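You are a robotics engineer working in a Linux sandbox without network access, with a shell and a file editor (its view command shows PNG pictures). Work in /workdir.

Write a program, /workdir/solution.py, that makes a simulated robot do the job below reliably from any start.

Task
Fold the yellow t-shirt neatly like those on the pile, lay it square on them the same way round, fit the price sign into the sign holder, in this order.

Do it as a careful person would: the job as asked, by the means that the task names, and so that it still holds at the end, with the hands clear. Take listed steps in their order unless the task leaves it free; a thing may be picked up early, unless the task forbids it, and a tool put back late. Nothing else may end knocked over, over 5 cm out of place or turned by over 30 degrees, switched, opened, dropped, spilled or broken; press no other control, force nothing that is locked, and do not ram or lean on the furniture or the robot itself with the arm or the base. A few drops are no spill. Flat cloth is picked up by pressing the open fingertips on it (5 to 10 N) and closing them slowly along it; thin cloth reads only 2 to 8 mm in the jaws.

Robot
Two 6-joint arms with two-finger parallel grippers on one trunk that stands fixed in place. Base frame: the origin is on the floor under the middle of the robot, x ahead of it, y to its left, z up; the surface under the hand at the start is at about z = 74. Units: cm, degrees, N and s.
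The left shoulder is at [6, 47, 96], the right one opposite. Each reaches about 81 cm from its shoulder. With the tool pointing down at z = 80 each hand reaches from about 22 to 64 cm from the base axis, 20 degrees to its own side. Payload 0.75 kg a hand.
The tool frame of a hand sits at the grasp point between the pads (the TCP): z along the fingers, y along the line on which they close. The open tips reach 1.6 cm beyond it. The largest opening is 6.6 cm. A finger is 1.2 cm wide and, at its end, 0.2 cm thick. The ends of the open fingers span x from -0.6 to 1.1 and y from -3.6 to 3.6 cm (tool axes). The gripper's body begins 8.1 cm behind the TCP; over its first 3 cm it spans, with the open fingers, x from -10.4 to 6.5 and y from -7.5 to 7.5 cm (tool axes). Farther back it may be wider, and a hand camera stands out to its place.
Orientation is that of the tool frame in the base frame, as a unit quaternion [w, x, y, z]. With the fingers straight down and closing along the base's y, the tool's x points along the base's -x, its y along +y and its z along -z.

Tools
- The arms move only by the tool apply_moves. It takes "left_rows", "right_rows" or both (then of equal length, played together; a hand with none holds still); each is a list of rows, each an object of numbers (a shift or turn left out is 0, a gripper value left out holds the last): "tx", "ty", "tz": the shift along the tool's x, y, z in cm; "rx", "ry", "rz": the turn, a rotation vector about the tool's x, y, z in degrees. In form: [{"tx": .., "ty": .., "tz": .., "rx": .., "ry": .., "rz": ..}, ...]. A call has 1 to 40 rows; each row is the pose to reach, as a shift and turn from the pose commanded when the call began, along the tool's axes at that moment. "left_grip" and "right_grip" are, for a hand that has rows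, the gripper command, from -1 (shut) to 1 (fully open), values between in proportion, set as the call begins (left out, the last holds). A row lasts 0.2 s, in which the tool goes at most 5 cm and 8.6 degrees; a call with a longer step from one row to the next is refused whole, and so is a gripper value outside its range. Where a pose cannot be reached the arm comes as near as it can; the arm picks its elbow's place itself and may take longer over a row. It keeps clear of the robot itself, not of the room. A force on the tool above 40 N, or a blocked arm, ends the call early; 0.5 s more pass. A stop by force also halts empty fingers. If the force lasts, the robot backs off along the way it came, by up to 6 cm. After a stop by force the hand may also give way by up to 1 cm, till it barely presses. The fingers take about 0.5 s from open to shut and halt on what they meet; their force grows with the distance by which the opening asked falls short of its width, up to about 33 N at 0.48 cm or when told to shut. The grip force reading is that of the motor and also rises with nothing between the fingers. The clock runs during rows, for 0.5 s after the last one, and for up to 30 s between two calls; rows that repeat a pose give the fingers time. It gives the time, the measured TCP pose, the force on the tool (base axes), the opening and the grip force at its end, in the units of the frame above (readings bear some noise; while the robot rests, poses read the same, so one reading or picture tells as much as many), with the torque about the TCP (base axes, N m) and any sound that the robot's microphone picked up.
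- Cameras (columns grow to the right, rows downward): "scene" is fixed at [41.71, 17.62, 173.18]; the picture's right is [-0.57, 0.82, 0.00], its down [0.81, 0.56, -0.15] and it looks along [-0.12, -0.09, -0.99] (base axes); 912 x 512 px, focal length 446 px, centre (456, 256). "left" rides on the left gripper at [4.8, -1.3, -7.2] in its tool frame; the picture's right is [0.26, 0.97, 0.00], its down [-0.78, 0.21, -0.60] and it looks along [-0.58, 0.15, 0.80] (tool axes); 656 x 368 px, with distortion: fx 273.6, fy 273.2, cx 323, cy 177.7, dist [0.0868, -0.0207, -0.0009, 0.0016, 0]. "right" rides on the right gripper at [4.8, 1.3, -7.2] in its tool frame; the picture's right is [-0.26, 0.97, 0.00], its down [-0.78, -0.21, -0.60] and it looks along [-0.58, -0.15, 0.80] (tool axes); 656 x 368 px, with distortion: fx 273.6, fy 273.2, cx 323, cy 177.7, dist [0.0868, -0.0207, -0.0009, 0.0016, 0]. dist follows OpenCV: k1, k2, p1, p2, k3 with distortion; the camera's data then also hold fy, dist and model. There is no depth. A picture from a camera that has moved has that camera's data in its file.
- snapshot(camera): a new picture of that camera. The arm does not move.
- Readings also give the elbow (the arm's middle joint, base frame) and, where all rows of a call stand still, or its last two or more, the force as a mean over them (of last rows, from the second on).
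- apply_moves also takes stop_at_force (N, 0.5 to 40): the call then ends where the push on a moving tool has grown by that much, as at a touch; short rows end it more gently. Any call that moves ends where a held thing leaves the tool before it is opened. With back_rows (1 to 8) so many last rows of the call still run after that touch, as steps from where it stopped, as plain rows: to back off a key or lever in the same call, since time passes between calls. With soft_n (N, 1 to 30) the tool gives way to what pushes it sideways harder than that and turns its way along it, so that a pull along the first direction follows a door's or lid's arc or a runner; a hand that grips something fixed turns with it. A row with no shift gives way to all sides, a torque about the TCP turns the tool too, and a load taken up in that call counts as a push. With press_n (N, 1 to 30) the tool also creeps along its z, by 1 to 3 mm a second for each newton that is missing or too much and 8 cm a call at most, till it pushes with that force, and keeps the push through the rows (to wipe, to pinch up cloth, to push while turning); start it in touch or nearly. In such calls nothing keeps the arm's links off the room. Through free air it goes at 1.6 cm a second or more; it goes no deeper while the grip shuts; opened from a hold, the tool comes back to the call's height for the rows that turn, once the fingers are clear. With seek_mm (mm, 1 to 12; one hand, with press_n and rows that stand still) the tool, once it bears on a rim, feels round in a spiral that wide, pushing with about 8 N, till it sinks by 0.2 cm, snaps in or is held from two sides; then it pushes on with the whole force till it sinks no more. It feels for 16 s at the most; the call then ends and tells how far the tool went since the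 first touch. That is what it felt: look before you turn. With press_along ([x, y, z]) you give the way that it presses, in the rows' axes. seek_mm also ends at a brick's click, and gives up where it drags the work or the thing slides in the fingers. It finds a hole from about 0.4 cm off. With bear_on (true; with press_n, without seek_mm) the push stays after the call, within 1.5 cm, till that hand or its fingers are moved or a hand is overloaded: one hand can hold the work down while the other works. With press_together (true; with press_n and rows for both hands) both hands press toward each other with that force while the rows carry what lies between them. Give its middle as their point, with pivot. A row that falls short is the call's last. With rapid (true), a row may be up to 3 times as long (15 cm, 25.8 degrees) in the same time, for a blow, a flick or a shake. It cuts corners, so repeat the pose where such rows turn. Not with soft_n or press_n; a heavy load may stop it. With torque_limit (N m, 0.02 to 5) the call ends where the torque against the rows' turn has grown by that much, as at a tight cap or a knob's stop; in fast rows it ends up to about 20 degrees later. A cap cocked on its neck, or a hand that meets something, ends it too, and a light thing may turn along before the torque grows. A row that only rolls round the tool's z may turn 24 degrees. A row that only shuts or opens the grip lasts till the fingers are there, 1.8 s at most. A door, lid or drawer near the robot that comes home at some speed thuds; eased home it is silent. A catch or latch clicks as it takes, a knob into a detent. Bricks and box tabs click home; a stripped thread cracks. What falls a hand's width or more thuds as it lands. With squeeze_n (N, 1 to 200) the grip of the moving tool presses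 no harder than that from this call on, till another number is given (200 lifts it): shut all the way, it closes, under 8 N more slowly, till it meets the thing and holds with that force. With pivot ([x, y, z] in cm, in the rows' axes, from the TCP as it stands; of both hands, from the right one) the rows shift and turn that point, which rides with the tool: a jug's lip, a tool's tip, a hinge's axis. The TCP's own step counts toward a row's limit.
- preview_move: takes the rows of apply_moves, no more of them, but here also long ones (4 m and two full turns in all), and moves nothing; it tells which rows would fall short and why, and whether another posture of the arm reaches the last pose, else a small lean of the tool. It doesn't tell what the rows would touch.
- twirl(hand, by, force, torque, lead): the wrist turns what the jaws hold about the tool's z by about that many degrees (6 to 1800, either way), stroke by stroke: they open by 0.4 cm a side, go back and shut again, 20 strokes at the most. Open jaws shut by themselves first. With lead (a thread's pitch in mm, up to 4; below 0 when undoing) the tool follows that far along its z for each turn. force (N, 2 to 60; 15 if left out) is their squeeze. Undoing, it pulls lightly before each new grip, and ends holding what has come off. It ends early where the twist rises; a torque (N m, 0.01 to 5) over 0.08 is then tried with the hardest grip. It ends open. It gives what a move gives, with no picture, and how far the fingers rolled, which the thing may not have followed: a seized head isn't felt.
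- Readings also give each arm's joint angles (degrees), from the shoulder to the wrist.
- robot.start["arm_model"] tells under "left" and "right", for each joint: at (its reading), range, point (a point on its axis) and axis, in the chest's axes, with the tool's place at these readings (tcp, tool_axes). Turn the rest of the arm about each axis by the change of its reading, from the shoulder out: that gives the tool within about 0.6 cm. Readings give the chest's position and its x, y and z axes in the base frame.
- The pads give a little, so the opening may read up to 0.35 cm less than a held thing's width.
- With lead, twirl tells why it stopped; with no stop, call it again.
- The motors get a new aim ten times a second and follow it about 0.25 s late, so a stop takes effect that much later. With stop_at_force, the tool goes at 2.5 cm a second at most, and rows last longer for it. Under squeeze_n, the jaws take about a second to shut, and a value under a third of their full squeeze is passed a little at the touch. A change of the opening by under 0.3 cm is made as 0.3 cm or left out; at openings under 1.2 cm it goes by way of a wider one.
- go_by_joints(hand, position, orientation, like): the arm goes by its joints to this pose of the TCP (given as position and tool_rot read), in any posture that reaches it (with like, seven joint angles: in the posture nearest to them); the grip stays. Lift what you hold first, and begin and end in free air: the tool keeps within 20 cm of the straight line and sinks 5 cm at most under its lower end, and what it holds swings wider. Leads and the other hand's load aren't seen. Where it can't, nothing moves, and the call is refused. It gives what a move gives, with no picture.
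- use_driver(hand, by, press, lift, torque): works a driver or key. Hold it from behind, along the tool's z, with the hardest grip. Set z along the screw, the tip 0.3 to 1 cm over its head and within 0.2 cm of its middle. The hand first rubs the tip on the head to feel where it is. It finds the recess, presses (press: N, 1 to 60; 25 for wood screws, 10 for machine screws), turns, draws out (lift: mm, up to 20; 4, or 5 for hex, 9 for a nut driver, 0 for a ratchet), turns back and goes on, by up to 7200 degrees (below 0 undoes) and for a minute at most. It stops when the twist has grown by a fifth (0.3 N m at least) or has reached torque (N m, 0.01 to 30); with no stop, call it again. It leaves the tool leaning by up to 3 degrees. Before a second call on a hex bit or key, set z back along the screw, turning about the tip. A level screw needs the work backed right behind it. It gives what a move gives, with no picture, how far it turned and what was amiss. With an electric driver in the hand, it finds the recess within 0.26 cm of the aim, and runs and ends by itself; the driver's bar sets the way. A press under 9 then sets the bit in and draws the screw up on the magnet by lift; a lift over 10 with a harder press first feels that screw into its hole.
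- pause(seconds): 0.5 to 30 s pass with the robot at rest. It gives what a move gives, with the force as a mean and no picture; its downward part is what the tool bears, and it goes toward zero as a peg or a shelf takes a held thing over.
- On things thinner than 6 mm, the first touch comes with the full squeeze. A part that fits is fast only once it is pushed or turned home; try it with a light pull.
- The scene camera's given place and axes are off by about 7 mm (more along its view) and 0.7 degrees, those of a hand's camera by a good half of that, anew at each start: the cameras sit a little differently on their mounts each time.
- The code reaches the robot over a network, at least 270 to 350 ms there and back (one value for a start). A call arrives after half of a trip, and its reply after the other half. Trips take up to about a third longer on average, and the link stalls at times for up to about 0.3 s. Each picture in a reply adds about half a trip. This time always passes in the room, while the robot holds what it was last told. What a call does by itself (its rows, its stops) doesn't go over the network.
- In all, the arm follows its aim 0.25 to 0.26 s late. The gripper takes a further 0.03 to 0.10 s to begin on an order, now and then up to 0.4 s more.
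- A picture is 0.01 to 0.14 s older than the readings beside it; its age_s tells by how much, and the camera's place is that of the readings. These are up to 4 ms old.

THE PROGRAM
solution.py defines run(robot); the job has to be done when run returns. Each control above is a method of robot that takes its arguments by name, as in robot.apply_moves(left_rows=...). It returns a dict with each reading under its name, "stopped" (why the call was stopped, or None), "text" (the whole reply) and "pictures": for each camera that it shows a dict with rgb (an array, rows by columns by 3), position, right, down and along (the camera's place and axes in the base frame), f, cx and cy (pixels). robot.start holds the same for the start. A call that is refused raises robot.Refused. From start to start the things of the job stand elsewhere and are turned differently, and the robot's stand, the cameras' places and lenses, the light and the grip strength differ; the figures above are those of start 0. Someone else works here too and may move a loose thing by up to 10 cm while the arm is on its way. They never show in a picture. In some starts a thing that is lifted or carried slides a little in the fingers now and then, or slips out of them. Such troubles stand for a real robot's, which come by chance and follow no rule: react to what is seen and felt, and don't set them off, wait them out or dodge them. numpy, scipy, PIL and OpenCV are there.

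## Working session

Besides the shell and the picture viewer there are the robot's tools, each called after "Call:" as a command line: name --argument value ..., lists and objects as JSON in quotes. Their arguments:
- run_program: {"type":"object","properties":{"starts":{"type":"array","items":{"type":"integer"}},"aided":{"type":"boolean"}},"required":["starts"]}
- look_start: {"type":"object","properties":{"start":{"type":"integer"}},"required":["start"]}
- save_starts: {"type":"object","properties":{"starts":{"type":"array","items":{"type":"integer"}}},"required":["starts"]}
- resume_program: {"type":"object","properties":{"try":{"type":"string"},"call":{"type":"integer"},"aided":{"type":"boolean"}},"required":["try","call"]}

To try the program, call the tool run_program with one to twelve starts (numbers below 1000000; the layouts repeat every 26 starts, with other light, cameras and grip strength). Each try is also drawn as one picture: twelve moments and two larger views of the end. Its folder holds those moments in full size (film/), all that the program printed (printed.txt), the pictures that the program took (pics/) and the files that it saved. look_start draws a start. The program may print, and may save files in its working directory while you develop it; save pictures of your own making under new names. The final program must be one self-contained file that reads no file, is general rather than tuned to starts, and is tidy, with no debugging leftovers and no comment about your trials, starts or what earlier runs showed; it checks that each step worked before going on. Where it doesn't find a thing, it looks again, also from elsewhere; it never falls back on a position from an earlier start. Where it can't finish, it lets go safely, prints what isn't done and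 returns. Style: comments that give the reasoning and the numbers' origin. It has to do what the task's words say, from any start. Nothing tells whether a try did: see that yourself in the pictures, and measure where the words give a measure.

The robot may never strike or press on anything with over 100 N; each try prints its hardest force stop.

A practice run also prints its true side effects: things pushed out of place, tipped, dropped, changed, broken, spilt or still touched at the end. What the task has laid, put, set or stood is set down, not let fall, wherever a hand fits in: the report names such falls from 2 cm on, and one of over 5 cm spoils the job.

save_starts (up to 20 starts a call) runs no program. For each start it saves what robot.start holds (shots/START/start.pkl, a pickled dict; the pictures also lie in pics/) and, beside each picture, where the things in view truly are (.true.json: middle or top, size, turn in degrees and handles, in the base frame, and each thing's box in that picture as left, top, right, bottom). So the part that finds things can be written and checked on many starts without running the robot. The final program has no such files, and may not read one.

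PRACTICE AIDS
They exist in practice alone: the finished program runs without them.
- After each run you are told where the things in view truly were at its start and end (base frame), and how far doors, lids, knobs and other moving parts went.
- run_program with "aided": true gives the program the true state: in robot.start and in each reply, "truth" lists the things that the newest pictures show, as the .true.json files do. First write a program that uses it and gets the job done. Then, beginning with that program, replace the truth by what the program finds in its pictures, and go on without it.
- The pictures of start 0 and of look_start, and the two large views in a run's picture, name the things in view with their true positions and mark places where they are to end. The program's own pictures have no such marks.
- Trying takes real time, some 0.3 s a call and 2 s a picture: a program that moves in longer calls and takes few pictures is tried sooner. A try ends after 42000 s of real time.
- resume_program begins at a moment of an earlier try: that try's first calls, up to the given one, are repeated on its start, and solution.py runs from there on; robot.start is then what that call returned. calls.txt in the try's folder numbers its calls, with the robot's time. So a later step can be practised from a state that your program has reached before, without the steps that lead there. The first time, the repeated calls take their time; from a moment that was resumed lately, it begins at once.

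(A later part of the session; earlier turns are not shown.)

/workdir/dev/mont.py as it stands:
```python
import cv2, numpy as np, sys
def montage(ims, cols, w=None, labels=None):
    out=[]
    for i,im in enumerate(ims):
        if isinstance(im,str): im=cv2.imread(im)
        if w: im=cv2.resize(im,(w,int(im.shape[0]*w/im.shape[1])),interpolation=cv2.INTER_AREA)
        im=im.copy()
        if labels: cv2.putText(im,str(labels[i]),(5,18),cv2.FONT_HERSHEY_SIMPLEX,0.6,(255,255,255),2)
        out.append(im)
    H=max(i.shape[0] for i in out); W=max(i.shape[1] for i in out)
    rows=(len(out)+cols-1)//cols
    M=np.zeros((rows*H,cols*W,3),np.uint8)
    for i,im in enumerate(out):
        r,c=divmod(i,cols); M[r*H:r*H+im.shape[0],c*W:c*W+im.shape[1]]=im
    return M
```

View /workdir/view/a.jpg

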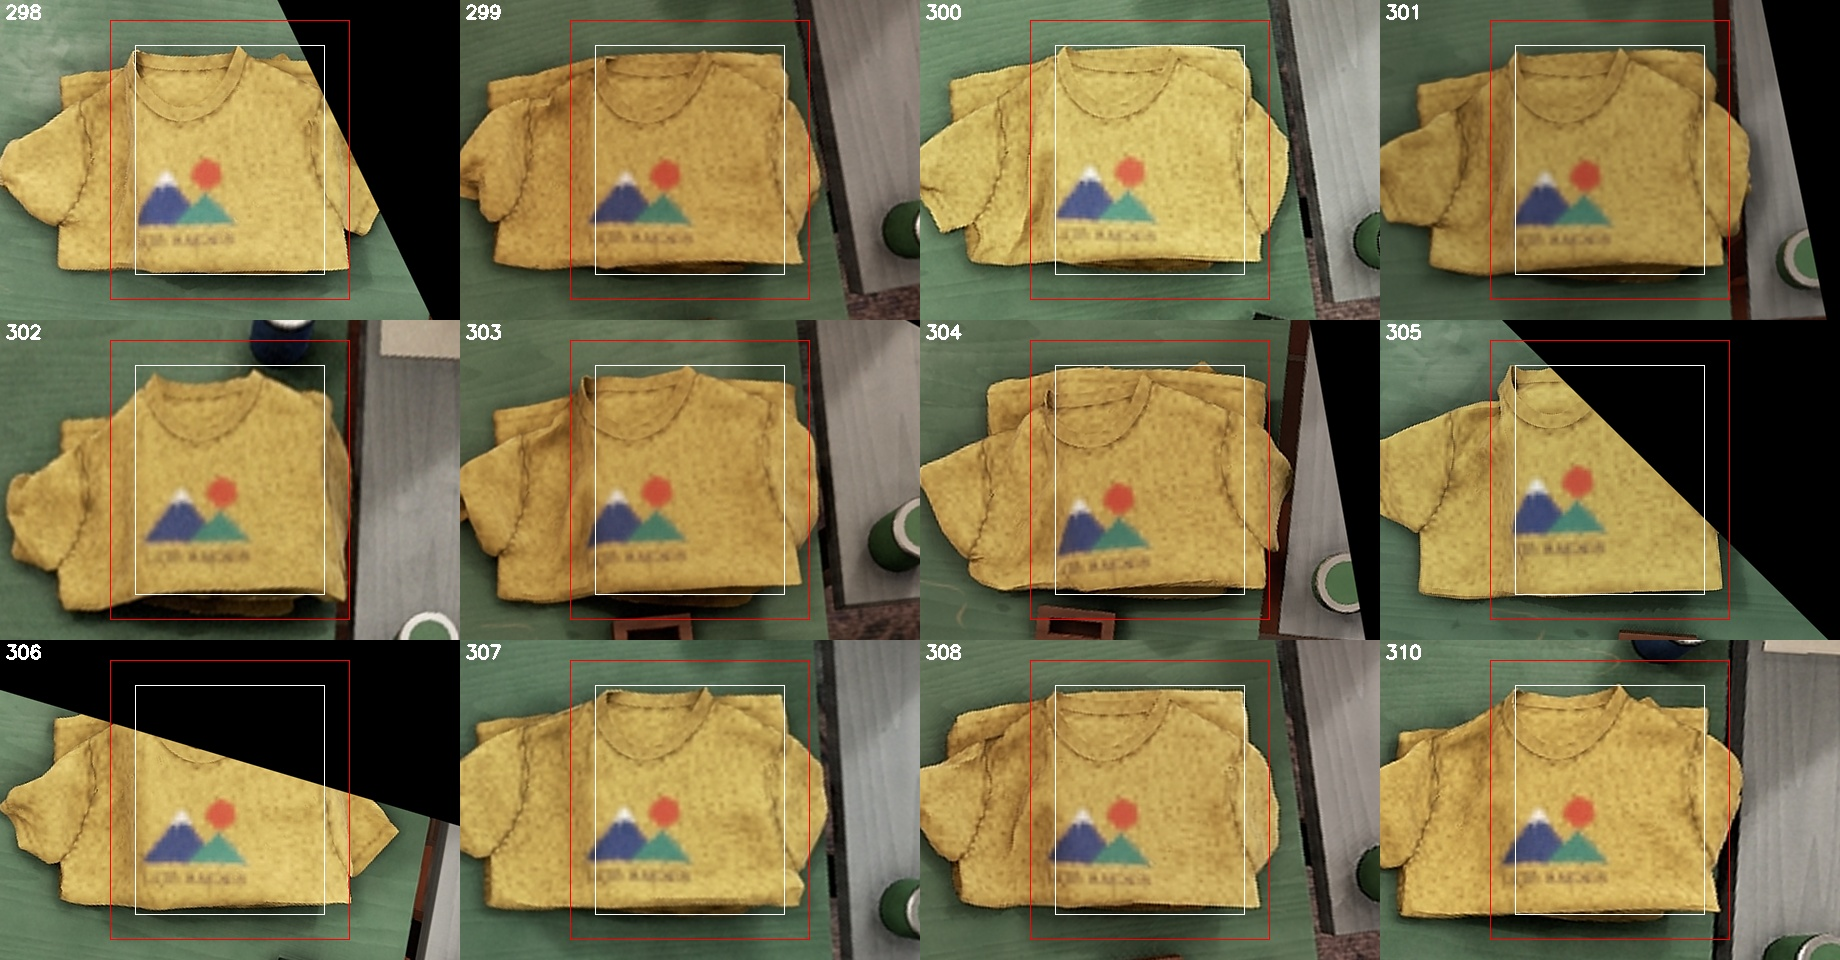

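```bash
cd /workdir && cat runs/049_start305/pics/005_scene.json | head -c 900; echo; cat dev/hm.py; python3 dev/un.py 049 "298 299 300 301 302 303 304 305 306 307 308 310" flat 13 4; for n in 302 305 304; do echo $n; awk '{printf "%s:%s%s ", $1, $2, ($3=="apply_moves"?"":"/"substr($3,1,4))} NF>3{printf "[%s] ", $0}' runs/049_start$n/calls.txt; echo; done
```

```text
"""hm.py RUNS: hem checks against truth"""
import sys; sys.path.insert(0,'/workdir/dev')
from pk import *
np.set_printoptions(precision=1,suppress=True,linewidth=220,sign=' ',floatmode='fixed')
for run in sys.argv[1:]:
  for d in sorted(glob.glob(f'runs/{run}_start*')):
    L=open(d+'/log.txt').read().split('\n')
    H=[i for i,l in enumerate(L) if l.startswith('HEM ')]
    if not H: continue
    k=max(i for i in range(H[0]) if L[i].startswith('DOUBLED (')); q=nums(L[k]); F=Place(vec(q[3],q[4],0),q[5])
    def sn(e):
        l=[l for l in L[:e] if l.startswith('  snap')][-1]
        return F.to_own(np.array(nums(l)[1:16]).reshape(5,3)) if 'own' in l else np.full((5,3),np.nan)
    a=sn(k); col=[l for l in L[k:H[0]] if l.startswith('COLLAR')]
    rel=[x for x in L[H[0]:] if x.startswith('   REL')]; r=nums(rel[0]) if rel else None
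    print(run,d.split('start')[1].ljust(3),'hemL',a[0,:2],'hemR',a[1,:2],'neck',a[4,:2],col[-1][7:] if col else '', '' if r is None else '=> neck off %.1f, hem %.1f %.1f, neck %.1f'%(r[9]-(r[13]+r[15])/2,r[0],r[2],r[8]))
    for i in H:
        b=sn(i); h=nums(L[i]); print('        area %3.0f bared %4.1f thick %.2f up %.1f'%(h[0],h[1],h[2],h[5]),'dL',(b-a)[0,:2],'dR',(b-a)[1],'zR %.1f'%b[1,2],'dneck',(b-a)[4],'PASS' if (h[1]>3 if h[0]>25 else h[2]>.35) else 'fail')
302
1:1.7/s [1 1.7 s go_by_joints] 2:4.5/s [2 4.5 s go_by_joints] 3:4.9/s [3 4.9 s snapshot] 4:11.1/s [4 11.1 s apply_moves] 5:11.5/s [5 11.5 s snapshot] 6:13.6/s [6 13.6 s apply_moves] 7:13.9/s [7 13.9 s snapshot] 8:16.1/s [8 16.1 s apply_moves] 9:16.5/s [9 16.5 s snapshot] 10:18.6/s [10 18.6 s apply_moves] 11:19.0/s [11 19.0 s snapshot] 12:20.4/s [12 20.4 s apply_moves] 13:24.5/s [13 24.5 s go_by_joints] 14:28.2/s [14 28.2 s go_by_joints] 15:28.7/s [15 28.7 s snapshot] 16:29.5/s [16 29.5 s snapshot] 17:30.3/s [17 30.3 s snapshot] 18:37.9/s [18 37.9 s apply_moves] 19:38.3/s [19 38.3 s snapshot] 20:39.7/s [20 39.7 s apply_moves] 21:42.5/s [21 42.5 s go_by_joints] 22:44.7/s [22 44.7 s snapshot] 23:48.7/s [23 48.7 s apply_moves] 24:49.1/s [24 49.1 s snapshot] 25:51.5/s [25 51.5 s apply_moves] 26:54.3/s [26 54.3 s apply_moves] 27:57.4/s [27 57.4 s apply_moves] 28:59.5/s [28 59.5 s apply_moves] 29:61.3/s [29 61.3 s apply_moves] 30:62.3/s [30 62.3 s apply_moves] 31:64.7/s [31 64.7 s go_by_joints] 32:65.1/s [32 65.1 s snapshot] 33:71.5/s [33 71.5 s apply_moves] 34:71.9/s [34 71.9 s snapshot] 35:73.8/s [35 73.8 s apply_moves] 36:75.4/s [36 75.4 s apply_moves] 37:77.3/s [37 77.3 s apply_moves] 38:79.6/s [38 79.6 s apply_moves] 39:80.9/s [39 80.9 s apply_moves] 40:82.2/s [40 82.2 s apply_moves] 41:84.6/s [41 84.6 s go_by_joints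] 42:85.0/s [42 85.0 s snapshot] 43:86.1/s [43 86.1 s snapshot] 44:92.7/s [44 92.7 s apply_moves] 45:93.2/s [45 93.2 s snapshot] 46:97.2/s [46 97.2 s apply_moves] 47:98.6/s [47 98.6 s apply_moves] 48:100.5/s [48 100.5 s apply_moves] 49:101.8/s [49 101.8 s apply_moves] 50:103.4/s [50 103.4 s apply_moves] 51:105.3/s [51 105.3 s apply_moves] 52:106.6/s [52 106.6 s apply_moves] 53:108.2/s [53 108.2 s apply_moves] 54:109.8/s [54 109.8 s apply_moves] 55:110.9/s [55 110.9 s apply_moves] 56:116.9/s [56 116.9 s apply_moves] 57:119.3/s [57 119.3 s apply_moves] 58:123.0/s [58 123.0 s apply_moves] 59:125.1/s [59 125.1 s apply_moves] 60:130.3/s [60 130.3 s apply_moves] 61:131.6/s [61 131.6 s apply_moves] 62:133.2/s [62 133.2 s apply_moves] 63:134.5/s [63 134.5 s apply_moves] 64:136.5/s [64 136.5 s go_by_joints] 65:139.1/s [65 139.1 s go_by_joints] 66:139.4/s [66 139.4 s snapshot] 67:145.8/s [67 145.8 s apply_moves] 68:146.2/s [68 146.2 s snapshot] 69:150.1/s [69 150.1 s apply_moves] 70:151.6/s [70 151.6 s apply_moves] 71:153.5/s [71 153.5 s apply_moves] 72:159.4/s [72 159.4 s apply_moves] 73:161.0/s [73 161.0 s apply_moves] 74:163.4/s [74 163.4 s apply_moves] 75:164.7/s [75 164.7 s apply_moves] 76:166.6/s [76 166.6 s apply_moves] 77:168.1/s [77 168.1 s apply_moves] 78:169.2/s [78 169.2 s apply_moves] 79:172.5/s [79 172.5 s apply_moves] 80:176.0/s [80 176.0 s apply_moves] 81:177.5/s [81 177.5 s apply_moves] 82:179.0/s [82 179.0 s apply_moves] 83:180.8/s [83 180.8 s apply_moves] 84:182.4/s [84 182.4 s apply_moves] 85:184.2/s [85 184.2 s apply_moves] 86:185.5/s [86 185.5 s apply_moves] 87:186.5/s [87 186.5 s apply_moves] 88:187.8/s [88 187.8 s apply_moves] 89:189.4/s [89 189.4 s apply_moves] 90:190.5/s [90 190.5 s apply_moves] 91:192.0/s [91 192.0 s apply_moves] 92:193.3/s [92 193.3 s apply_moves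] 93:196.2/s [93 196.2 s go_by_joints] 94:198.6/s [94 198.6 s go_by_joints] 95:199.2/s [95 199.2 s snapshot] 96:199.9/s [96 199.9 s snapshot] 97:205.6/s [97 205.6 s apply_moves] 98:206.0/s [98 206.0 s snapshot] 99:208.6/s [99 208.6 s apply_moves] 100:210.1/s [100 210.1 s apply_moves] 101:212.1/s [101 212.1 s apply_moves] 102:213.9/s [102 213.9 s apply_moves] 103:215.6/s [103 215.6 s apply_moves] 104:216.7/s [104 216.7 s apply_moves] 105:218.0/s [105 218.0 s apply_moves] 106:219.9/s [106 219.9 s apply_moves] 107:221.5/s [107 221.5 s apply_moves] 108:222.8/s [108 222.8 s apply_moves] 109:225.6/s [109 225.6 s apply_moves] 110:227.0/s [110 227.0 s apply_moves] 111:228.6/s [111 228.6 s apply_moves] 112:230.2/s [112 230.2 s apply_moves] 113:231.7/s [113 231.7 s apply_moves] 114:233.6/s [114 233.6 s apply_moves] 115:236.1/s [115 236.1 s apply_moves] 116:237.7/s [116 237.7 s apply_moves] 117:240.2/s [117 240.2 s apply_moves] 118:241.4/s [118 241.4 s apply_moves] 119:243.6/s [119 243.6 s apply_moves] 120:244.0/s [120 244.0 s snapshot] 121:246.5/s [121 246.5 s apply_moves] 122:249.6/s [122 249.6 s apply_moves] 123:250.9/s [123 250.9 s apply_moves] 124:252.8/s [124 252.8 s apply_moves] 125:254.3/s [125 254.3 s apply_moves] 126:255.8/s [126 255.8 s apply_moves] 127:257.0/s [127 257.0 s apply_moves] 128:258.3/s [128 258.3 s apply_moves] 129:259.6/s [129 259.6 s apply_moves] 130:260.9/s [130 260.9 s apply_moves] 131:262.3/s [131 262.3 s apply_moves] 132:264.0/s [132 264.0 s apply_moves] 133:265.4/s [133 265.4 s apply_moves] 134:266.5/s [134 266.5 s apply_moves] 135:267.8/s [135 267.8 s apply_moves] 136:269.4/s [136 269.4 s apply_moves] 137:270.5/s [137 270.5 s apply_moves] 138:272.1/s [138 272.1 s apply_moves] 139:273.2/s [139 273.2 s apply_moves] 140:275.9/s [140 275.9 s go_by_joints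] 141:278.2/s [141 278.2 s go_by_joints] 142:278.6/s [142 278.6 s snapshot] 143:283.2/s [143 283.2 s apply_moves] 144:284.7/s [144 284.7 s apply_moves] 145:286.6/s [145 286.6 s apply_moves] 146:288.4/s [146 288.4 s apply_moves] 147:290.8/s [147 290.8 s apply_moves] 148:292.2/s [148 292.2 s apply_moves] 149:293.4/s [149 293.4 s apply_moves] 150:295.9/s [150 295.9 s go_by_joints] 151:296.2/s [151 296.2 s snapshot] 152:297.0/s [152 297.0 s snapshot] 153:303.3/s [153 303.3 s apply_moves] 154:304.6/s [154 304.6 s apply_moves] 155:306.1/s [155 306.1 s apply_moves] 156:307.4/s [156 307.4 s apply_moves] 157:308.7/s [157 308.7 s apply_moves] 158:309.1/s [158 309.1 s snapshot] 159:311.4/s [159 311.4 s apply_moves] 160:312.9/s [160 312.9 s apply_moves] 161:314.1/s [161 314.1 s apply_moves] 162:315.4/s [162 315.4 s apply_moves] 163:315.8/s [163 315.8 s snapshot] 164:317.6/s [164 317.6 s apply_moves] 165:318.8/s [165 318.8 s apply_moves] 166:320.1/s [166 320.1 s apply_moves] 167:321.9/s [167 321.9 s apply_moves] 168:323.9/s [168 323.9 s apply_moves] 169:325.7/s [169 325.7 s apply_moves] 170:326.9/s [170 326.9 s apply_moves] 171:328.2/s [171 328.2 s apply_moves] 172:329.7/s [172 329.7 s apply_moves] 173:331.2/s [173 331.2 s apply_moves] 174:332.7/s [174 332.7 s apply_moves] 175:334.4/s [175 334.4 s apply_moves] 176:336.5/s [176 336.5 s apply_moves] 177:337.7/s [177 337.7 s apply_moves] 178:339.2/s [178 339.2 s apply_moves] 179:340.7/s [179 340.7 s apply_moves] 180:342.0/s [180 342.0 s apply_moves] 181:343.3/s [181 343.3 s apply_moves] 182:346.2/s [182 346.2 s apply_moves] 183:348.6/s [183 348.6 s apply_moves] 184:350.0/s [184 350.0 s apply_moves] 185:351.3/s [185 351.3 s apply_moves] 186:352.8/s [186 352.8 s apply_moves] 187:354.2/s [187 354.2 s apply_moves] 188:355.7/s [188 355.7 s apply_moves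] 189:357.4/s [189 357.4 s apply_moves] 190:358.5/s [190 358.5 s apply_moves] 191:360.1/s [191 360.1 s apply_moves] 192:361.6/s [192 361.6 s apply_moves] 193:362.8/s [193 362.8 s apply_moves] 194:364.1/s [194 364.1 s apply_moves] 195:364.5/s [195 364.5 s snapshot] 196:366.4/s [196 366.4 s apply_moves] 197:369.3/s [197 369.3 s go_by_joints] 
305
1:2.5/s [1 2.5 s go_by_joints] 2:5.1/s [2 5.1 s go_by_joints] 3:5.4/s [3 5.4 s snapshot] 4:10.7/s [4 10.7 s apply_moves] 5:11.0/s [5 11.0 s snapshot] 6:13.0/s [6 13.0 s apply_moves] 7:13.3/s [7 13.3 s snapshot] 8:16.2/s [8 16.2 s apply_moves] 9:16.5/s [9 16.5 s snapshot] 10:18.5/s [10 18.5 s apply_moves] 11:18.8/s [11 18.8 s snapshot] 12:20.6/s [12 20.6 s apply_moves] 13:20.9/s [13 20.9 s snapshot] 14:25.1/s [14 25.1 s go_by_joints] 15:29.0/s [15 29.0 s go_by_joints] 16:29.3/s [16 29.3 s snapshot] 17:29.9/s [17 29.9 s snapshot] 18:30.8/s [18 30.8 s snapshot] 19:36.1/s [19 36.1 s apply_moves] 20:36.4/s [20 36.4 s snapshot] 21:37.7/s [21 37.7 s apply_moves] 22:40.0/s [22 40.0 s go_by_joints] 23:42.7/s [23 42.7 s snapshot] 24:47.2/s [24 47.2 s apply_moves] 25:47.5/s [25 47.5 s snapshot] 26:49.7/s [26 49.7 s apply_moves] 27:52.1/s [27 52.1 s apply_moves] 28:54.2/s [28 54.2 s apply_moves] 29:55.4/s [29 55.4 s apply_moves] 30:57.0/s [30 57.0 s apply_moves] 31:58.0/s [31 58.0 s apply_moves] 32:60.2/s [32 60.2 s go_by_joints] 33:60.5/s [33 60.5 s snapshot] 34:66.2/s [34 66.2 s apply_moves] 35:66.5/s [35 66.5 s snapshot] 36:68.3/s [36 68.3 s apply_moves] 37:69.8/s [37 69.8 s apply_moves] 38:71.6/s [38 71.6 s apply_moves] 39:75.0/s [39 75.0 s apply_moves] 40:76.2/s [40 76.2 s apply_moves] 41:77.4/s [41 77.4 s apply_moves] 42:79.8/s [42 79.8 s go_by_joints] 43:80.1/s [43 80.1 s snapshot] 44:81.0/s [44 81.0 s snapshot] 45:87.4/s [45 87.4 s apply_moves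] 46:87.7/s [46 87.7 s snapshot] 47:91.0/s [47 91.0 s apply_moves] 48:92.4/s [48 92.4 s apply_moves] 49:94.2/s [49 94.2 s apply_moves] 50:95.4/s [50 95.4 s apply_moves] 51:97.0/s [51 97.0 s apply_moves] 52:98.8/s [52 98.8 s apply_moves] 53:100.0/s [53 100.0 s apply_moves] 54:101.5/s [54 101.5 s apply_moves] 55:102.7/s [55 102.7 s apply_moves] 56:104.3/s [56 104.3 s apply_moves] 57:105.7/s [57 105.7 s apply_moves] 58:107.5/s [58 107.5 s apply_moves] 59:109.3/s [59 109.3 s apply_moves] 60:110.6/s [60 110.6 s apply_moves] 61:111.6/s [61 111.6 s apply_moves] 62:117.0/s [62 117.0 s apply_moves] 63:119.7/s [63 119.7 s apply_moves] 64:123.4/s [64 123.4 s apply_moves] 65:125.6/s [65 125.6 s apply_moves] 66:130.9/s [66 130.9 s apply_moves] 67:132.1/s [67 132.1 s apply_moves] 68:133.8/s [68 133.8 s apply_moves] 69:135.2/s [69 135.2 s apply_moves] 70:137.4/s [70 137.4 s go_by_joints] 71:139.9/s [71 139.9 s go_by_joints] 72:140.2/s [72 140.2 s snapshot] 73:146.4/s [73 146.4 s apply_moves] 74:146.8/s [74 146.8 s snapshot] 75:150.0/s [75 150.0 s apply_moves] 76:151.4/s [76 151.4 s apply_moves] 77:153.2/s [77 153.2 s apply_moves] 78:154.8/s [78 154.8 s apply_moves] 79:156.4/s [79 156.4 s apply_moves] 80:157.4/s [80 157.4 s apply_moves] 81:158.4/s [81 158.4 s apply_moves] 82:160.2/s [82 160.2 s apply_moves] 83:162.8/s [83 162.8 s apply_moves] 84:163.9/s [84 163.9 s apply_moves] 85:164.9/s [85 164.9 s apply_moves] 86:166.5/s [86 166.5 s apply_moves] 87:167.9/s [87 167.9 s apply_moves] 88:169.7/s [88 169.7 s apply_moves] 89:171.3/s [89 171.3 s apply_moves] 90:172.4/s [90 172.4 s apply_moves] 91:173.9/s [91 173.9 s apply_moves] 92:175.5/s [92 175.5 s apply_moves] 93:176.9/s [93 176.9 s apply_moves] 94:178.7/s [94 178.7 s apply_moves] 95:180.8/s [95 180.8 s apply_moves] 96:181.8/s [96 181.8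 s apply_moves] 97:183.6/s [97 183.6 s apply_moves] 98:184.8/s [98 184.8 s apply_moves] 99:188.0/s [99 188.0 s apply_moves] 100:191.5/s [100 191.5 s apply_moves] 101:193.0/s [101 193.0 s apply_moves] 102:194.4/s [102 194.4 s apply_moves] 103:195.8/s [103 195.8 s apply_moves] 104:197.4/s [104 197.4 s apply_moves] 105:199.1/s [105 199.1 s apply_moves] 106:200.3/s [106 200.3 s apply_moves] 107:201.3/s [107 201.3 s apply_moves] 108:202.5/s [108 202.5 s apply_moves] 109:204.2/s [109 204.2 s apply_moves] 110:205.2/s [110 205.2 s apply_moves] 111:206.6/s [111 206.6 s apply_moves] 112:207.9/s [112 207.9 s apply_moves] 113:210.8/s [113 210.8 s go_by_joints] 114:213.1/s [114 213.1 s go_by_joints] 115:213.4/s [115 213.4 s snapshot] 116:214.0/s [116 214.0 s snapshot] 117:220.1/s [117 220.1 s apply_moves] 118:220.4/s [118 220.4 s snapshot] 119:222.7/s [119 222.7 s apply_moves] 120:224.1/s [120 224.1 s apply_moves] 121:225.9/s [121 225.9 s apply_moves] 122:227.8/s [122 227.8 s apply_moves] 123:229.3/s [123 229.3 s apply_moves] 124:230.3/s [124 230.3 s apply_moves] 125:236.1/s [125 236.1 s apply_moves] 126:237.6/s [126 237.6 s apply_moves] 127:238.8/s [127 238.8 s apply_moves] 128:240.7/s [128 240.7 s apply_moves] 129:242.3/s [129 242.3 s apply_moves] 130:243.3/s [130 243.3 s apply_moves] 131:244.8/s [131 244.8 s apply_moves] 132:250.6/s [132 250.6 s apply_moves] 133:252.1/s [133 252.1 s apply_moves] 134:253.3/s [134 253.3 s apply_moves] 135:255.4/s [135 255.4 s apply_moves] 136:255.7/s [136 255.7 s snapshot] 137:257.9/s [137 257.9 s apply_moves] 138:259.1/s [138 259.1 s apply_moves] 139:260.7/s [139 260.7 s apply_moves] 140:262.1/s [140 262.1 s apply_moves] 141:263.9/s [141 263.9 s apply_moves] 142:266.2/s [142 266.2 s apply_moves] 143:267.2/s [143 267.2 s apply_moves] 144:268.7/s [144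 268.7 s apply_moves] 145:269.7/s [145 269.7 s apply_moves] 146:271.9/s [146 271.9 s apply_moves] 147:275.2/s [147 275.2 s apply_moves] 148:276.6/s [148 276.6 s apply_moves] 149:278.1/s [149 278.1 s apply_moves] 150:279.6/s [150 279.6 s apply_moves] 151:281.0/s [151 281.0 s apply_moves] 152:282.2/s [152 282.2 s apply_moves] 153:283.6/s [153 283.6 s apply_moves] 154:284.9/s [154 284.9 s apply_moves] 155:286.1/s [155 286.1 s apply_moves] 156:287.3/s [156 287.3 s apply_moves] 157:288.9/s [157 288.9 s apply_moves] 158:290.4/s [158 290.4 s apply_moves] 159:291.4/s [159 291.4 s apply_moves] 160:292.6/s [160 292.6 s apply_moves] 161:294.0/s [161 294.0 s apply_moves] 162:295.0/s [162 295.0 s apply_moves] 163:296.4/s [163 296.4 s apply_moves] 164:297.6/s [164 297.6 s apply_moves] 165:300.4/s [165 300.4 s go_by_joints] 166:302.5/s [166 302.5 s go_by_joints] 167:302.8/s [167 302.8 s snapshot] 168:303.5/s [168 303.5 s snapshot] 169:308.4/s [169 308.4 s apply_moves] 170:308.7/s [170 308.7 s snapshot] 171:310.1/s [171 310.1 s apply_moves] 172:311.1/s [172 311.1 s apply_moves] 173:312.8/s [173 312.8 s apply_moves] 174:316.8/s [174 316.8 s apply_moves] 175:318.2/s [175 318.2 s apply_moves] 176:319.4/s [176 319.4 s apply_moves] 177:321.9/s [177 321.9 s go_by_joints] 178:322.2/s [178 322.2 s snapshot] 179:323.6/s [179 323.6 s snapshot] 180:329.9/s [180 329.9 s apply_moves] 181:331.1/s [181 331.1 s apply_moves] 182:332.5/s [182 332.5 s apply_moves] 183:332.8/s [183 332.8 s snapshot] 184:334.7/s [184 334.7 s apply_moves] 185:336.2/s [185 336.2 s apply_moves] 186:336.5/s [186 336.5 s snapshot] 187:338.2/s [187 338.2 s apply_moves] 188:339.4/s [188 339.4 s apply_moves] 189:340.6/s [189 340.6 s apply_moves] 190:342.2/s [190 342.2 s apply_moves] 191:344.1/s [191 344.1 s apply_moves] 192:345.8/s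 [192 345.8 s apply_moves] 193:347.0/s [193 347.0 s apply_moves] 194:348.7/s [194 348.7 s apply_moves] 195:350.1/s [195 350.1 s apply_moves] 196:351.5/s [196 351.5 s apply_moves] 197:353.0/s [197 353.0 s apply_moves] 198:354.4/s [198 354.4 s apply_moves] 199:356.0/s [199 356.0 s apply_moves] 200:357.2/s [200 357.2 s apply_moves] 201:358.6/s [201 358.6 s apply_moves] 202:359.8/s [202 359.8 s apply_moves] 203:361.1/s [203 361.1 s apply_moves] 204:362.3/s [204 362.3 s apply_moves] 205:365.1/s [205 365.1 s apply_moves] 206:372.4/s [206 372.4 s apply_moves] 207:374.8/s [207 374.8 s apply_moves] 208:376.0/s [208 376.0 s apply_moves] 209:377.2/s [209 377.2 s apply_moves] 210:378.7/s [210 378.7 s apply_moves] 211:380.1/s [211 380.1 s apply_moves] 212:381.5/s [212 381.5 s apply_moves] 213:382.9/s [213 382.9 s apply_moves] 214:383.9/s [214 383.9 s apply_moves] 215:385.4/s [215 385.4 s apply_moves] 216:386.9/s [216 386.9 s apply_moves] 217:388.1/s [217 388.1 s apply_moves] 218:389.3/s [218 389.3 s apply_moves] 219:389.6/s [219 389.6 s snapshot] 220:391.5/s [220 391.5 s apply_moves] 221:393.9/s [221 393.9 s go_by_joints] 
304
1:2.3/s [1 2.3 s go_by_joints] 2:3.8/s [2 3.8 s go_by_joints] 3:4.1/s [3 4.1 s snapshot] 4:9.6/s [4 9.6 s apply_moves] 5:10.0/s [5 10.0 s snapshot] 6:12.1/s [6 12.1 s apply_moves] 7:12.4/s [7 12.4 s snapshot] 8:15.1/s [8 15.1 s apply_moves] 9:15.4/s [9 15.4 s snapshot] 10:17.5/s [10 17.5 s apply_moves] 11:17.8/s [11 17.8 s snapshot] 12:19.1/s [12 19.1 s apply_moves] 13:23.1/s [13 23.1 s go_by_joints] 14:26.6/s [14 26.6 s go_by_joints] 15:27.0/s [15 27.0 s snapshot] 16:27.8/s [16 27.8 s snapshot] 17:28.6/s [17 28.6 s snapshot] 18:35.2/s [18 35.2 s apply_moves] 19:35.5/s [19 35.5 s snapshot] 20:36.9/s [20 36.9 s apply_moves] 21:39.3/s [21 39.3 s go_by_joints] 22:64.7/s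 [22 64.7 s apply_moves] 23:65.9/s [23 65.9 s apply_moves] 24:67.3/s [24 67.3 s apply_moves] 25:68.6/s [25 68.6 s apply_moves] 26:69.8/s [26 69.8 s apply_moves] 27:70.1/s [27 70.1 s snapshot] 28:71.8/s [28 71.8 s apply_moves] 29:73.0/s [29 73.0 s apply_moves] 30:74.3/s [30 74.3 s apply_moves] 31:75.8/s [31 75.8 s apply_moves] 32:77.6/s [32 77.6 s apply_moves] 33:79.3/s [33 79.3 s apply_moves] 34:80.5/s [34 80.5 s apply_moves] 35:81.8/s [35 81.8 s apply_moves] 36:83.2/s [36 83.2 s apply_moves] 37:84.7/s [37 84.7 s apply_moves] 38:86.1/s [38 86.1 s apply_moves] 39:87.8/s [39 87.8 s apply_moves] 40:89.4/s [40 89.4 s apply_moves] 41:90.8/s [41 90.8 s apply_moves] 42:92.7/s [42 92.7 s apply_moves] 43:94.5/s [43 94.5 s apply_moves] 44:96.4/s [44 96.4 s apply_moves] 45:98.2/s [45 98.2 s apply_moves] 46:99.8/s [46 99.8 s apply_moves] 47:101.0/s [47 101.0 s apply_moves] 48:102.5/s [48 102.5 s apply_moves] 49:104.0/s [49 104.0 s apply_moves] 50:105.4/s [50 105.4 s apply_moves] 51:106.8/s [51 106.8 s apply_moves] 52:107.8/s [52 107.8 s apply_moves] 53:109.3/s [53 109.3 s apply_moves] 54:111.8/s [54 111.8 s go_by_joints] 55:112.2/s [55 112.2 s snapshot] 56:120.3/s [56 120.3 s snapshot] 57:123.9/s [57 123.9 s apply_moves] 58:124.2/s [58 124.2 s snapshot] 59:126.5/s [59 126.5 s apply_moves] 60:129.4/s [60 129.4 s apply_moves] 61:130.7/s [61 130.7 s apply_moves] 62:132.7/s [62 132.7 s apply_moves] 63:133.9/s [63 133.9 s apply_moves] 64:135.7/s [64 135.7 s apply_moves] 65:136.7/s [65 136.7 s apply_moves] 66:138.9/s [66 138.9 s go_by_joints] 67:139.2/s [67 139.2 s snapshot] 68:151.7/s [68 151.7 s apply_moves] 69:152.0/s [69 152.0 s snapshot] 70:154.1/s [70 154.1 s apply_moves] 71:155.5/s [71 155.5 s apply_moves] 72:157.4/s [72 157.4 s apply_moves] 73:162.0/s [73 162.0 s apply_moves] 74:163.3/s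 [74 163.3 s apply_moves] 75:164.6/s [75 164.6 s apply_moves] 76:167.2/s [76 167.2 s go_by_joints] 77:167.5/s [77 167.5 s snapshot] 78:169.5/s [78 169.5 s snapshot] 79:175.9/s [79 175.9 s apply_moves] 80:176.2/s [80 176.2 s snapshot] 81:180.2/s [81 180.2 s apply_moves] 82:181.7/s [82 181.7 s apply_moves] 83:183.6/s [83 183.6 s apply_moves] 84:184.9/s [84 184.9 s apply_moves] 85:186.4/s [85 186.4 s apply_moves] 86:188.0/s [86 188.0 s apply_moves] 87:189.2/s [87 189.2 s apply_moves] 88:191.1/s [88 191.1 s apply_moves] 89:193.0/s [89 193.0 s apply_moves] 90:194.0/s [90 194.0 s apply_moves] 91:199.6/s [91 199.6 s apply_moves] 92:202.2/s [92 202.2 s apply_moves] 93:206.1/s [93 206.1 s apply_moves] 94:208.4/s [94 208.4 s apply_moves] 95:213.7/s [95 213.7 s apply_moves] 96:214.9/s [96 214.9 s apply_moves] 97:216.5/s [97 216.5 s apply_moves] 98:217.7/s [98 217.7 s apply_moves] 99:220.0/s [99 220.0 s go_by_joints] 100:222.5/s [100 222.5 s go_by_joints] 101:222.8/s [101 222.8 s snapshot] 102:229.0/s [102 229.0 s apply_moves] 103:229.3/s [103 229.3 s snapshot] 104:232.3/s [104 232.3 s apply_moves] 105:233.7/s [105 233.7 s apply_moves] 106:235.6/s [106 235.6 s apply_moves] 107:237.5/s [107 237.5 s apply_moves] 108:239.1/s [108 239.1 s apply_moves] 109:240.6/s [109 240.6 s apply_moves] 110:241.9/s [110 241.9 s apply_moves] 111:243.7/s [111 243.7 s apply_moves] 112:249.6/s [112 249.6 s apply_moves] 113:251.2/s [113 251.2 s apply_moves] 114:252.2/s [114 252.2 s apply_moves] 115:253.9/s [115 253.9 s apply_moves] 116:255.3/s [116 255.3 s apply_moves] 117:257.1/s [117 257.1 s apply_moves] 118:258.8/s [118 258.8 s apply_moves] 119:260.3/s [119 260.3 s apply_moves] 120:262.1/s [120 262.1 s apply_moves] 121:263.4/s [121 263.4 s apply_moves] 122:266.8/s [122 266.8 s apply_moves] 123:270.2/s [123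 270.2 s apply_moves] 124:271.7/s [124 271.7 s apply_moves] 125:273.2/s [125 273.2 s apply_moves] 126:274.6/s [126 274.6 s apply_moves] 127:276.3/s [127 276.3 s apply_moves] 128:278.0/s [128 278.0 s apply_moves] 129:279.3/s [129 279.3 s apply_moves] 130:280.5/s [130 280.5 s apply_moves] 131:281.7/s [131 281.7 s apply_moves] 132:283.4/s [132 283.4 s apply_moves] 133:284.4/s [133 284.4 s apply_moves] 134:285.8/s [134 285.8 s apply_moves] 135:287.1/s [135 287.1 s apply_moves] 136:289.7/s [136 289.7 s go_by_joints] 137:292.1/s [137 292.1 s go_by_joints] 138:292.5/s [138 292.5 s snapshot] 139:293.1/s [139 293.1 s snapshot] 140:293.7/s [140 293.7 s snapshot] 141:297.5/s [141 297.5 s apply_moves] 142:297.8/s [142 297.8 s snapshot] 143:300.1/s [143 300.1 s go_by_joints] 144:300.4/s [144 300.4 s snapshot] 145:306.1/s [145 306.1 s apply_moves] 146:306.4/s [146 306.4 s snapshot] 147:308.5/s [147 308.5 s apply_moves] 148:309.9/s [148 309.9 s apply_moves] 149:311.8/s [149 311.8 s apply_moves] 150:313.7/s [150 313.7 s apply_moves] 151:314.7/s [151 314.7 s apply_moves] 152:316.6/s [152 316.6 s apply_moves] 153:318.4/s [153 318.4 s apply_moves] 154:319.4/s [154 319.4 s apply_moves] 155:321.5/s [155 321.5 s apply_moves] 156:321.8/s [156 321.8 s snapshot] 157:324.2/s [157 324.2 s apply_moves] 158:327.5/s [158 327.5 s apply_moves] 159:328.9/s [159 328.9 s apply_moves] 160:330.6/s [160 330.6 s apply_moves] 161:332.0/s [161 332.0 s apply_moves] 162:333.5/s [162 333.5 s apply_moves] 163:334.7/s [163 334.7 s apply_moves] 164:336.0/s [164 336.0 s apply_moves] 165:337.2/s [165 337.2 s apply_moves] 166:338.5/s [166 338.5 s apply_moves] 167:339.8/s [167 339.8 s apply_moves] 168:341.5/s [168 341.5 s apply_moves] 169:342.7/s [169 342.7 s apply_moves] 170:343.8/s [170 343.8 s apply_moves] 171:345.2/s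 [171 345.2 s apply_moves] 172:346.7/s [172 346.7 s apply_moves] 173:347.7/s [173 347.7 s apply_moves] 174:349.1/s [174 349.1 s apply_moves] 175:350.3/s [175 350.3 s apply_moves] 176:353.1/s [176 353.1 s go_by_joints] 177:355.4/s [177 355.4 s go_by_joints] 178:355.7/s [178 355.7 s snapshot] 179:356.4/s [179 356.4 s snapshot] 180:360.3/s [180 360.3 s apply_moves] 181:360.6/s [181 360.6 s snapshot] 182:362.7/s [182 362.7 s apply_moves] 183:363.7/s [183 363.7 s apply_moves] 184:365.5/s [184 365.5 s apply_moves] 185:369.5/s [185 369.5 s apply_moves] 186:371.0/s [186 371.0 s apply_moves] 187:372.2/s [187 372.2 s apply_moves] 188:374.4/s [188 374.4 s go_by_joints] 189:374.8/s [189 374.8 s snapshot] 190:380.7/s [190 380.7 s apply_moves] 191:381.0/s [191 381.0 s snapshot] 192:382.9/s [192 382.9 s apply_moves] 193:383.9/s [193 383.9 s apply_moves] 194:385.6/s [194 385.6 s apply_moves] 195:389.6/s [195 389.6 s apply_moves] 196:391.1/s [196 391.1 s apply_moves] 197:392.4/s [197 392.4 s apply_moves] 198:394.9/s [198 394.9 s go_by_joints] 199:395.2/s [199 395.2 s snapshot] 200:400.6/s [200 400.6 s apply_moves] 201:401.0/s [201 401.0 s snapshot] 202:402.5/s [202 402.5 s apply_moves] 203:403.5/s [203 403.5 s apply_moves] 204:405.1/s [204 405.1 s apply_moves] 205:409.2/s [205 409.2 s apply_moves] 206:410.6/s [206 410.6 s apply_moves] 207:411.9/s [207 411.9 s apply_moves] 208:414.2/s [208 414.2 s go_by_joints] 209:414.5/s [209 414.5 s snapshot] 210:416.1/s [210 416.1 s snapshot] 211:422.3/s [211 422.3 s apply_moves] 212:423.5/s [212 423.5 s apply_moves] 213:425.0/s [213 425.0 s apply_moves] 214:426.2/s [214 426.2 s apply_moves] 215:427.5/s [215 427.5 s apply_moves] 216:427.8/s [216 427.8 s snapshot] 217:429.6/s [217 429.6 s apply_moves] 218:431.1/s [218 431.1 s apply_moves] 219:432.4/s [219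 432.4 s apply_moves] 220:433.6/s [220 433.6 s apply_moves] 221:433.9/s [221 433.9 s snapshot] 222:436.1/s [222 436.1 s apply_moves] 223:437.3/s [223 437.3 s apply_moves] 224:439.0/s [224 439.0 s apply_moves] 225:440.9/s [225 440.9 s apply_moves] 226:442.5/s [226 442.5 s apply_moves] 227:443.8/s [227 443.8 s apply_moves] 228:445.0/s [228 445.0 s apply_moves] 229:446.5/s [229 446.5 s apply_moves] 230:447.9/s [230 447.9 s apply_moves] 231:449.4/s [231 449.4 s apply_moves] 232:451.0/s [232 451.0 s apply_moves] 233:452.7/s [233 452.7 s apply_moves] 234:453.9/s [234 453.9 s apply_moves] 235:455.3/s [235 455.3 s apply_moves] 236:456.8/s [236 456.8 s apply_moves] 237:458.1/s [237 458.1 s apply_moves] 238:459.3/s [238 459.3 s apply_moves] 239:462.2/s [239 462.2 s apply_moves] 240:464.6/s [240 464.6 s apply_moves] 241:465.9/s [241 465.9 s apply_moves] 242:467.1/s [242 467.1 s apply_moves] 243:468.6/s [243 468.6 s apply_moves] 244:470.0/s [244 470.0 s apply_moves] 245:471.2/s [245 471.2 s apply_moves] 246:472.9/s [246 472.9 s apply_moves] 247:474.0/s [247 474.0 s apply_moves] 248:475.0/s [248 475.0 s apply_moves] 249:476.4/s [249 476.4 s apply_moves] 250:477.6/s [250 477.6 s apply_moves] 251:478.9/s [251 478.9 s apply_moves] 252:479.2/s [252 479.2 s snapshot] 253:481.4/s [253 481.4 s apply_moves] 254:484.0/s [254 484.0 s go_by_joints] cat: runs/049_start305/pics/005_scene.json: No such file or directory
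```

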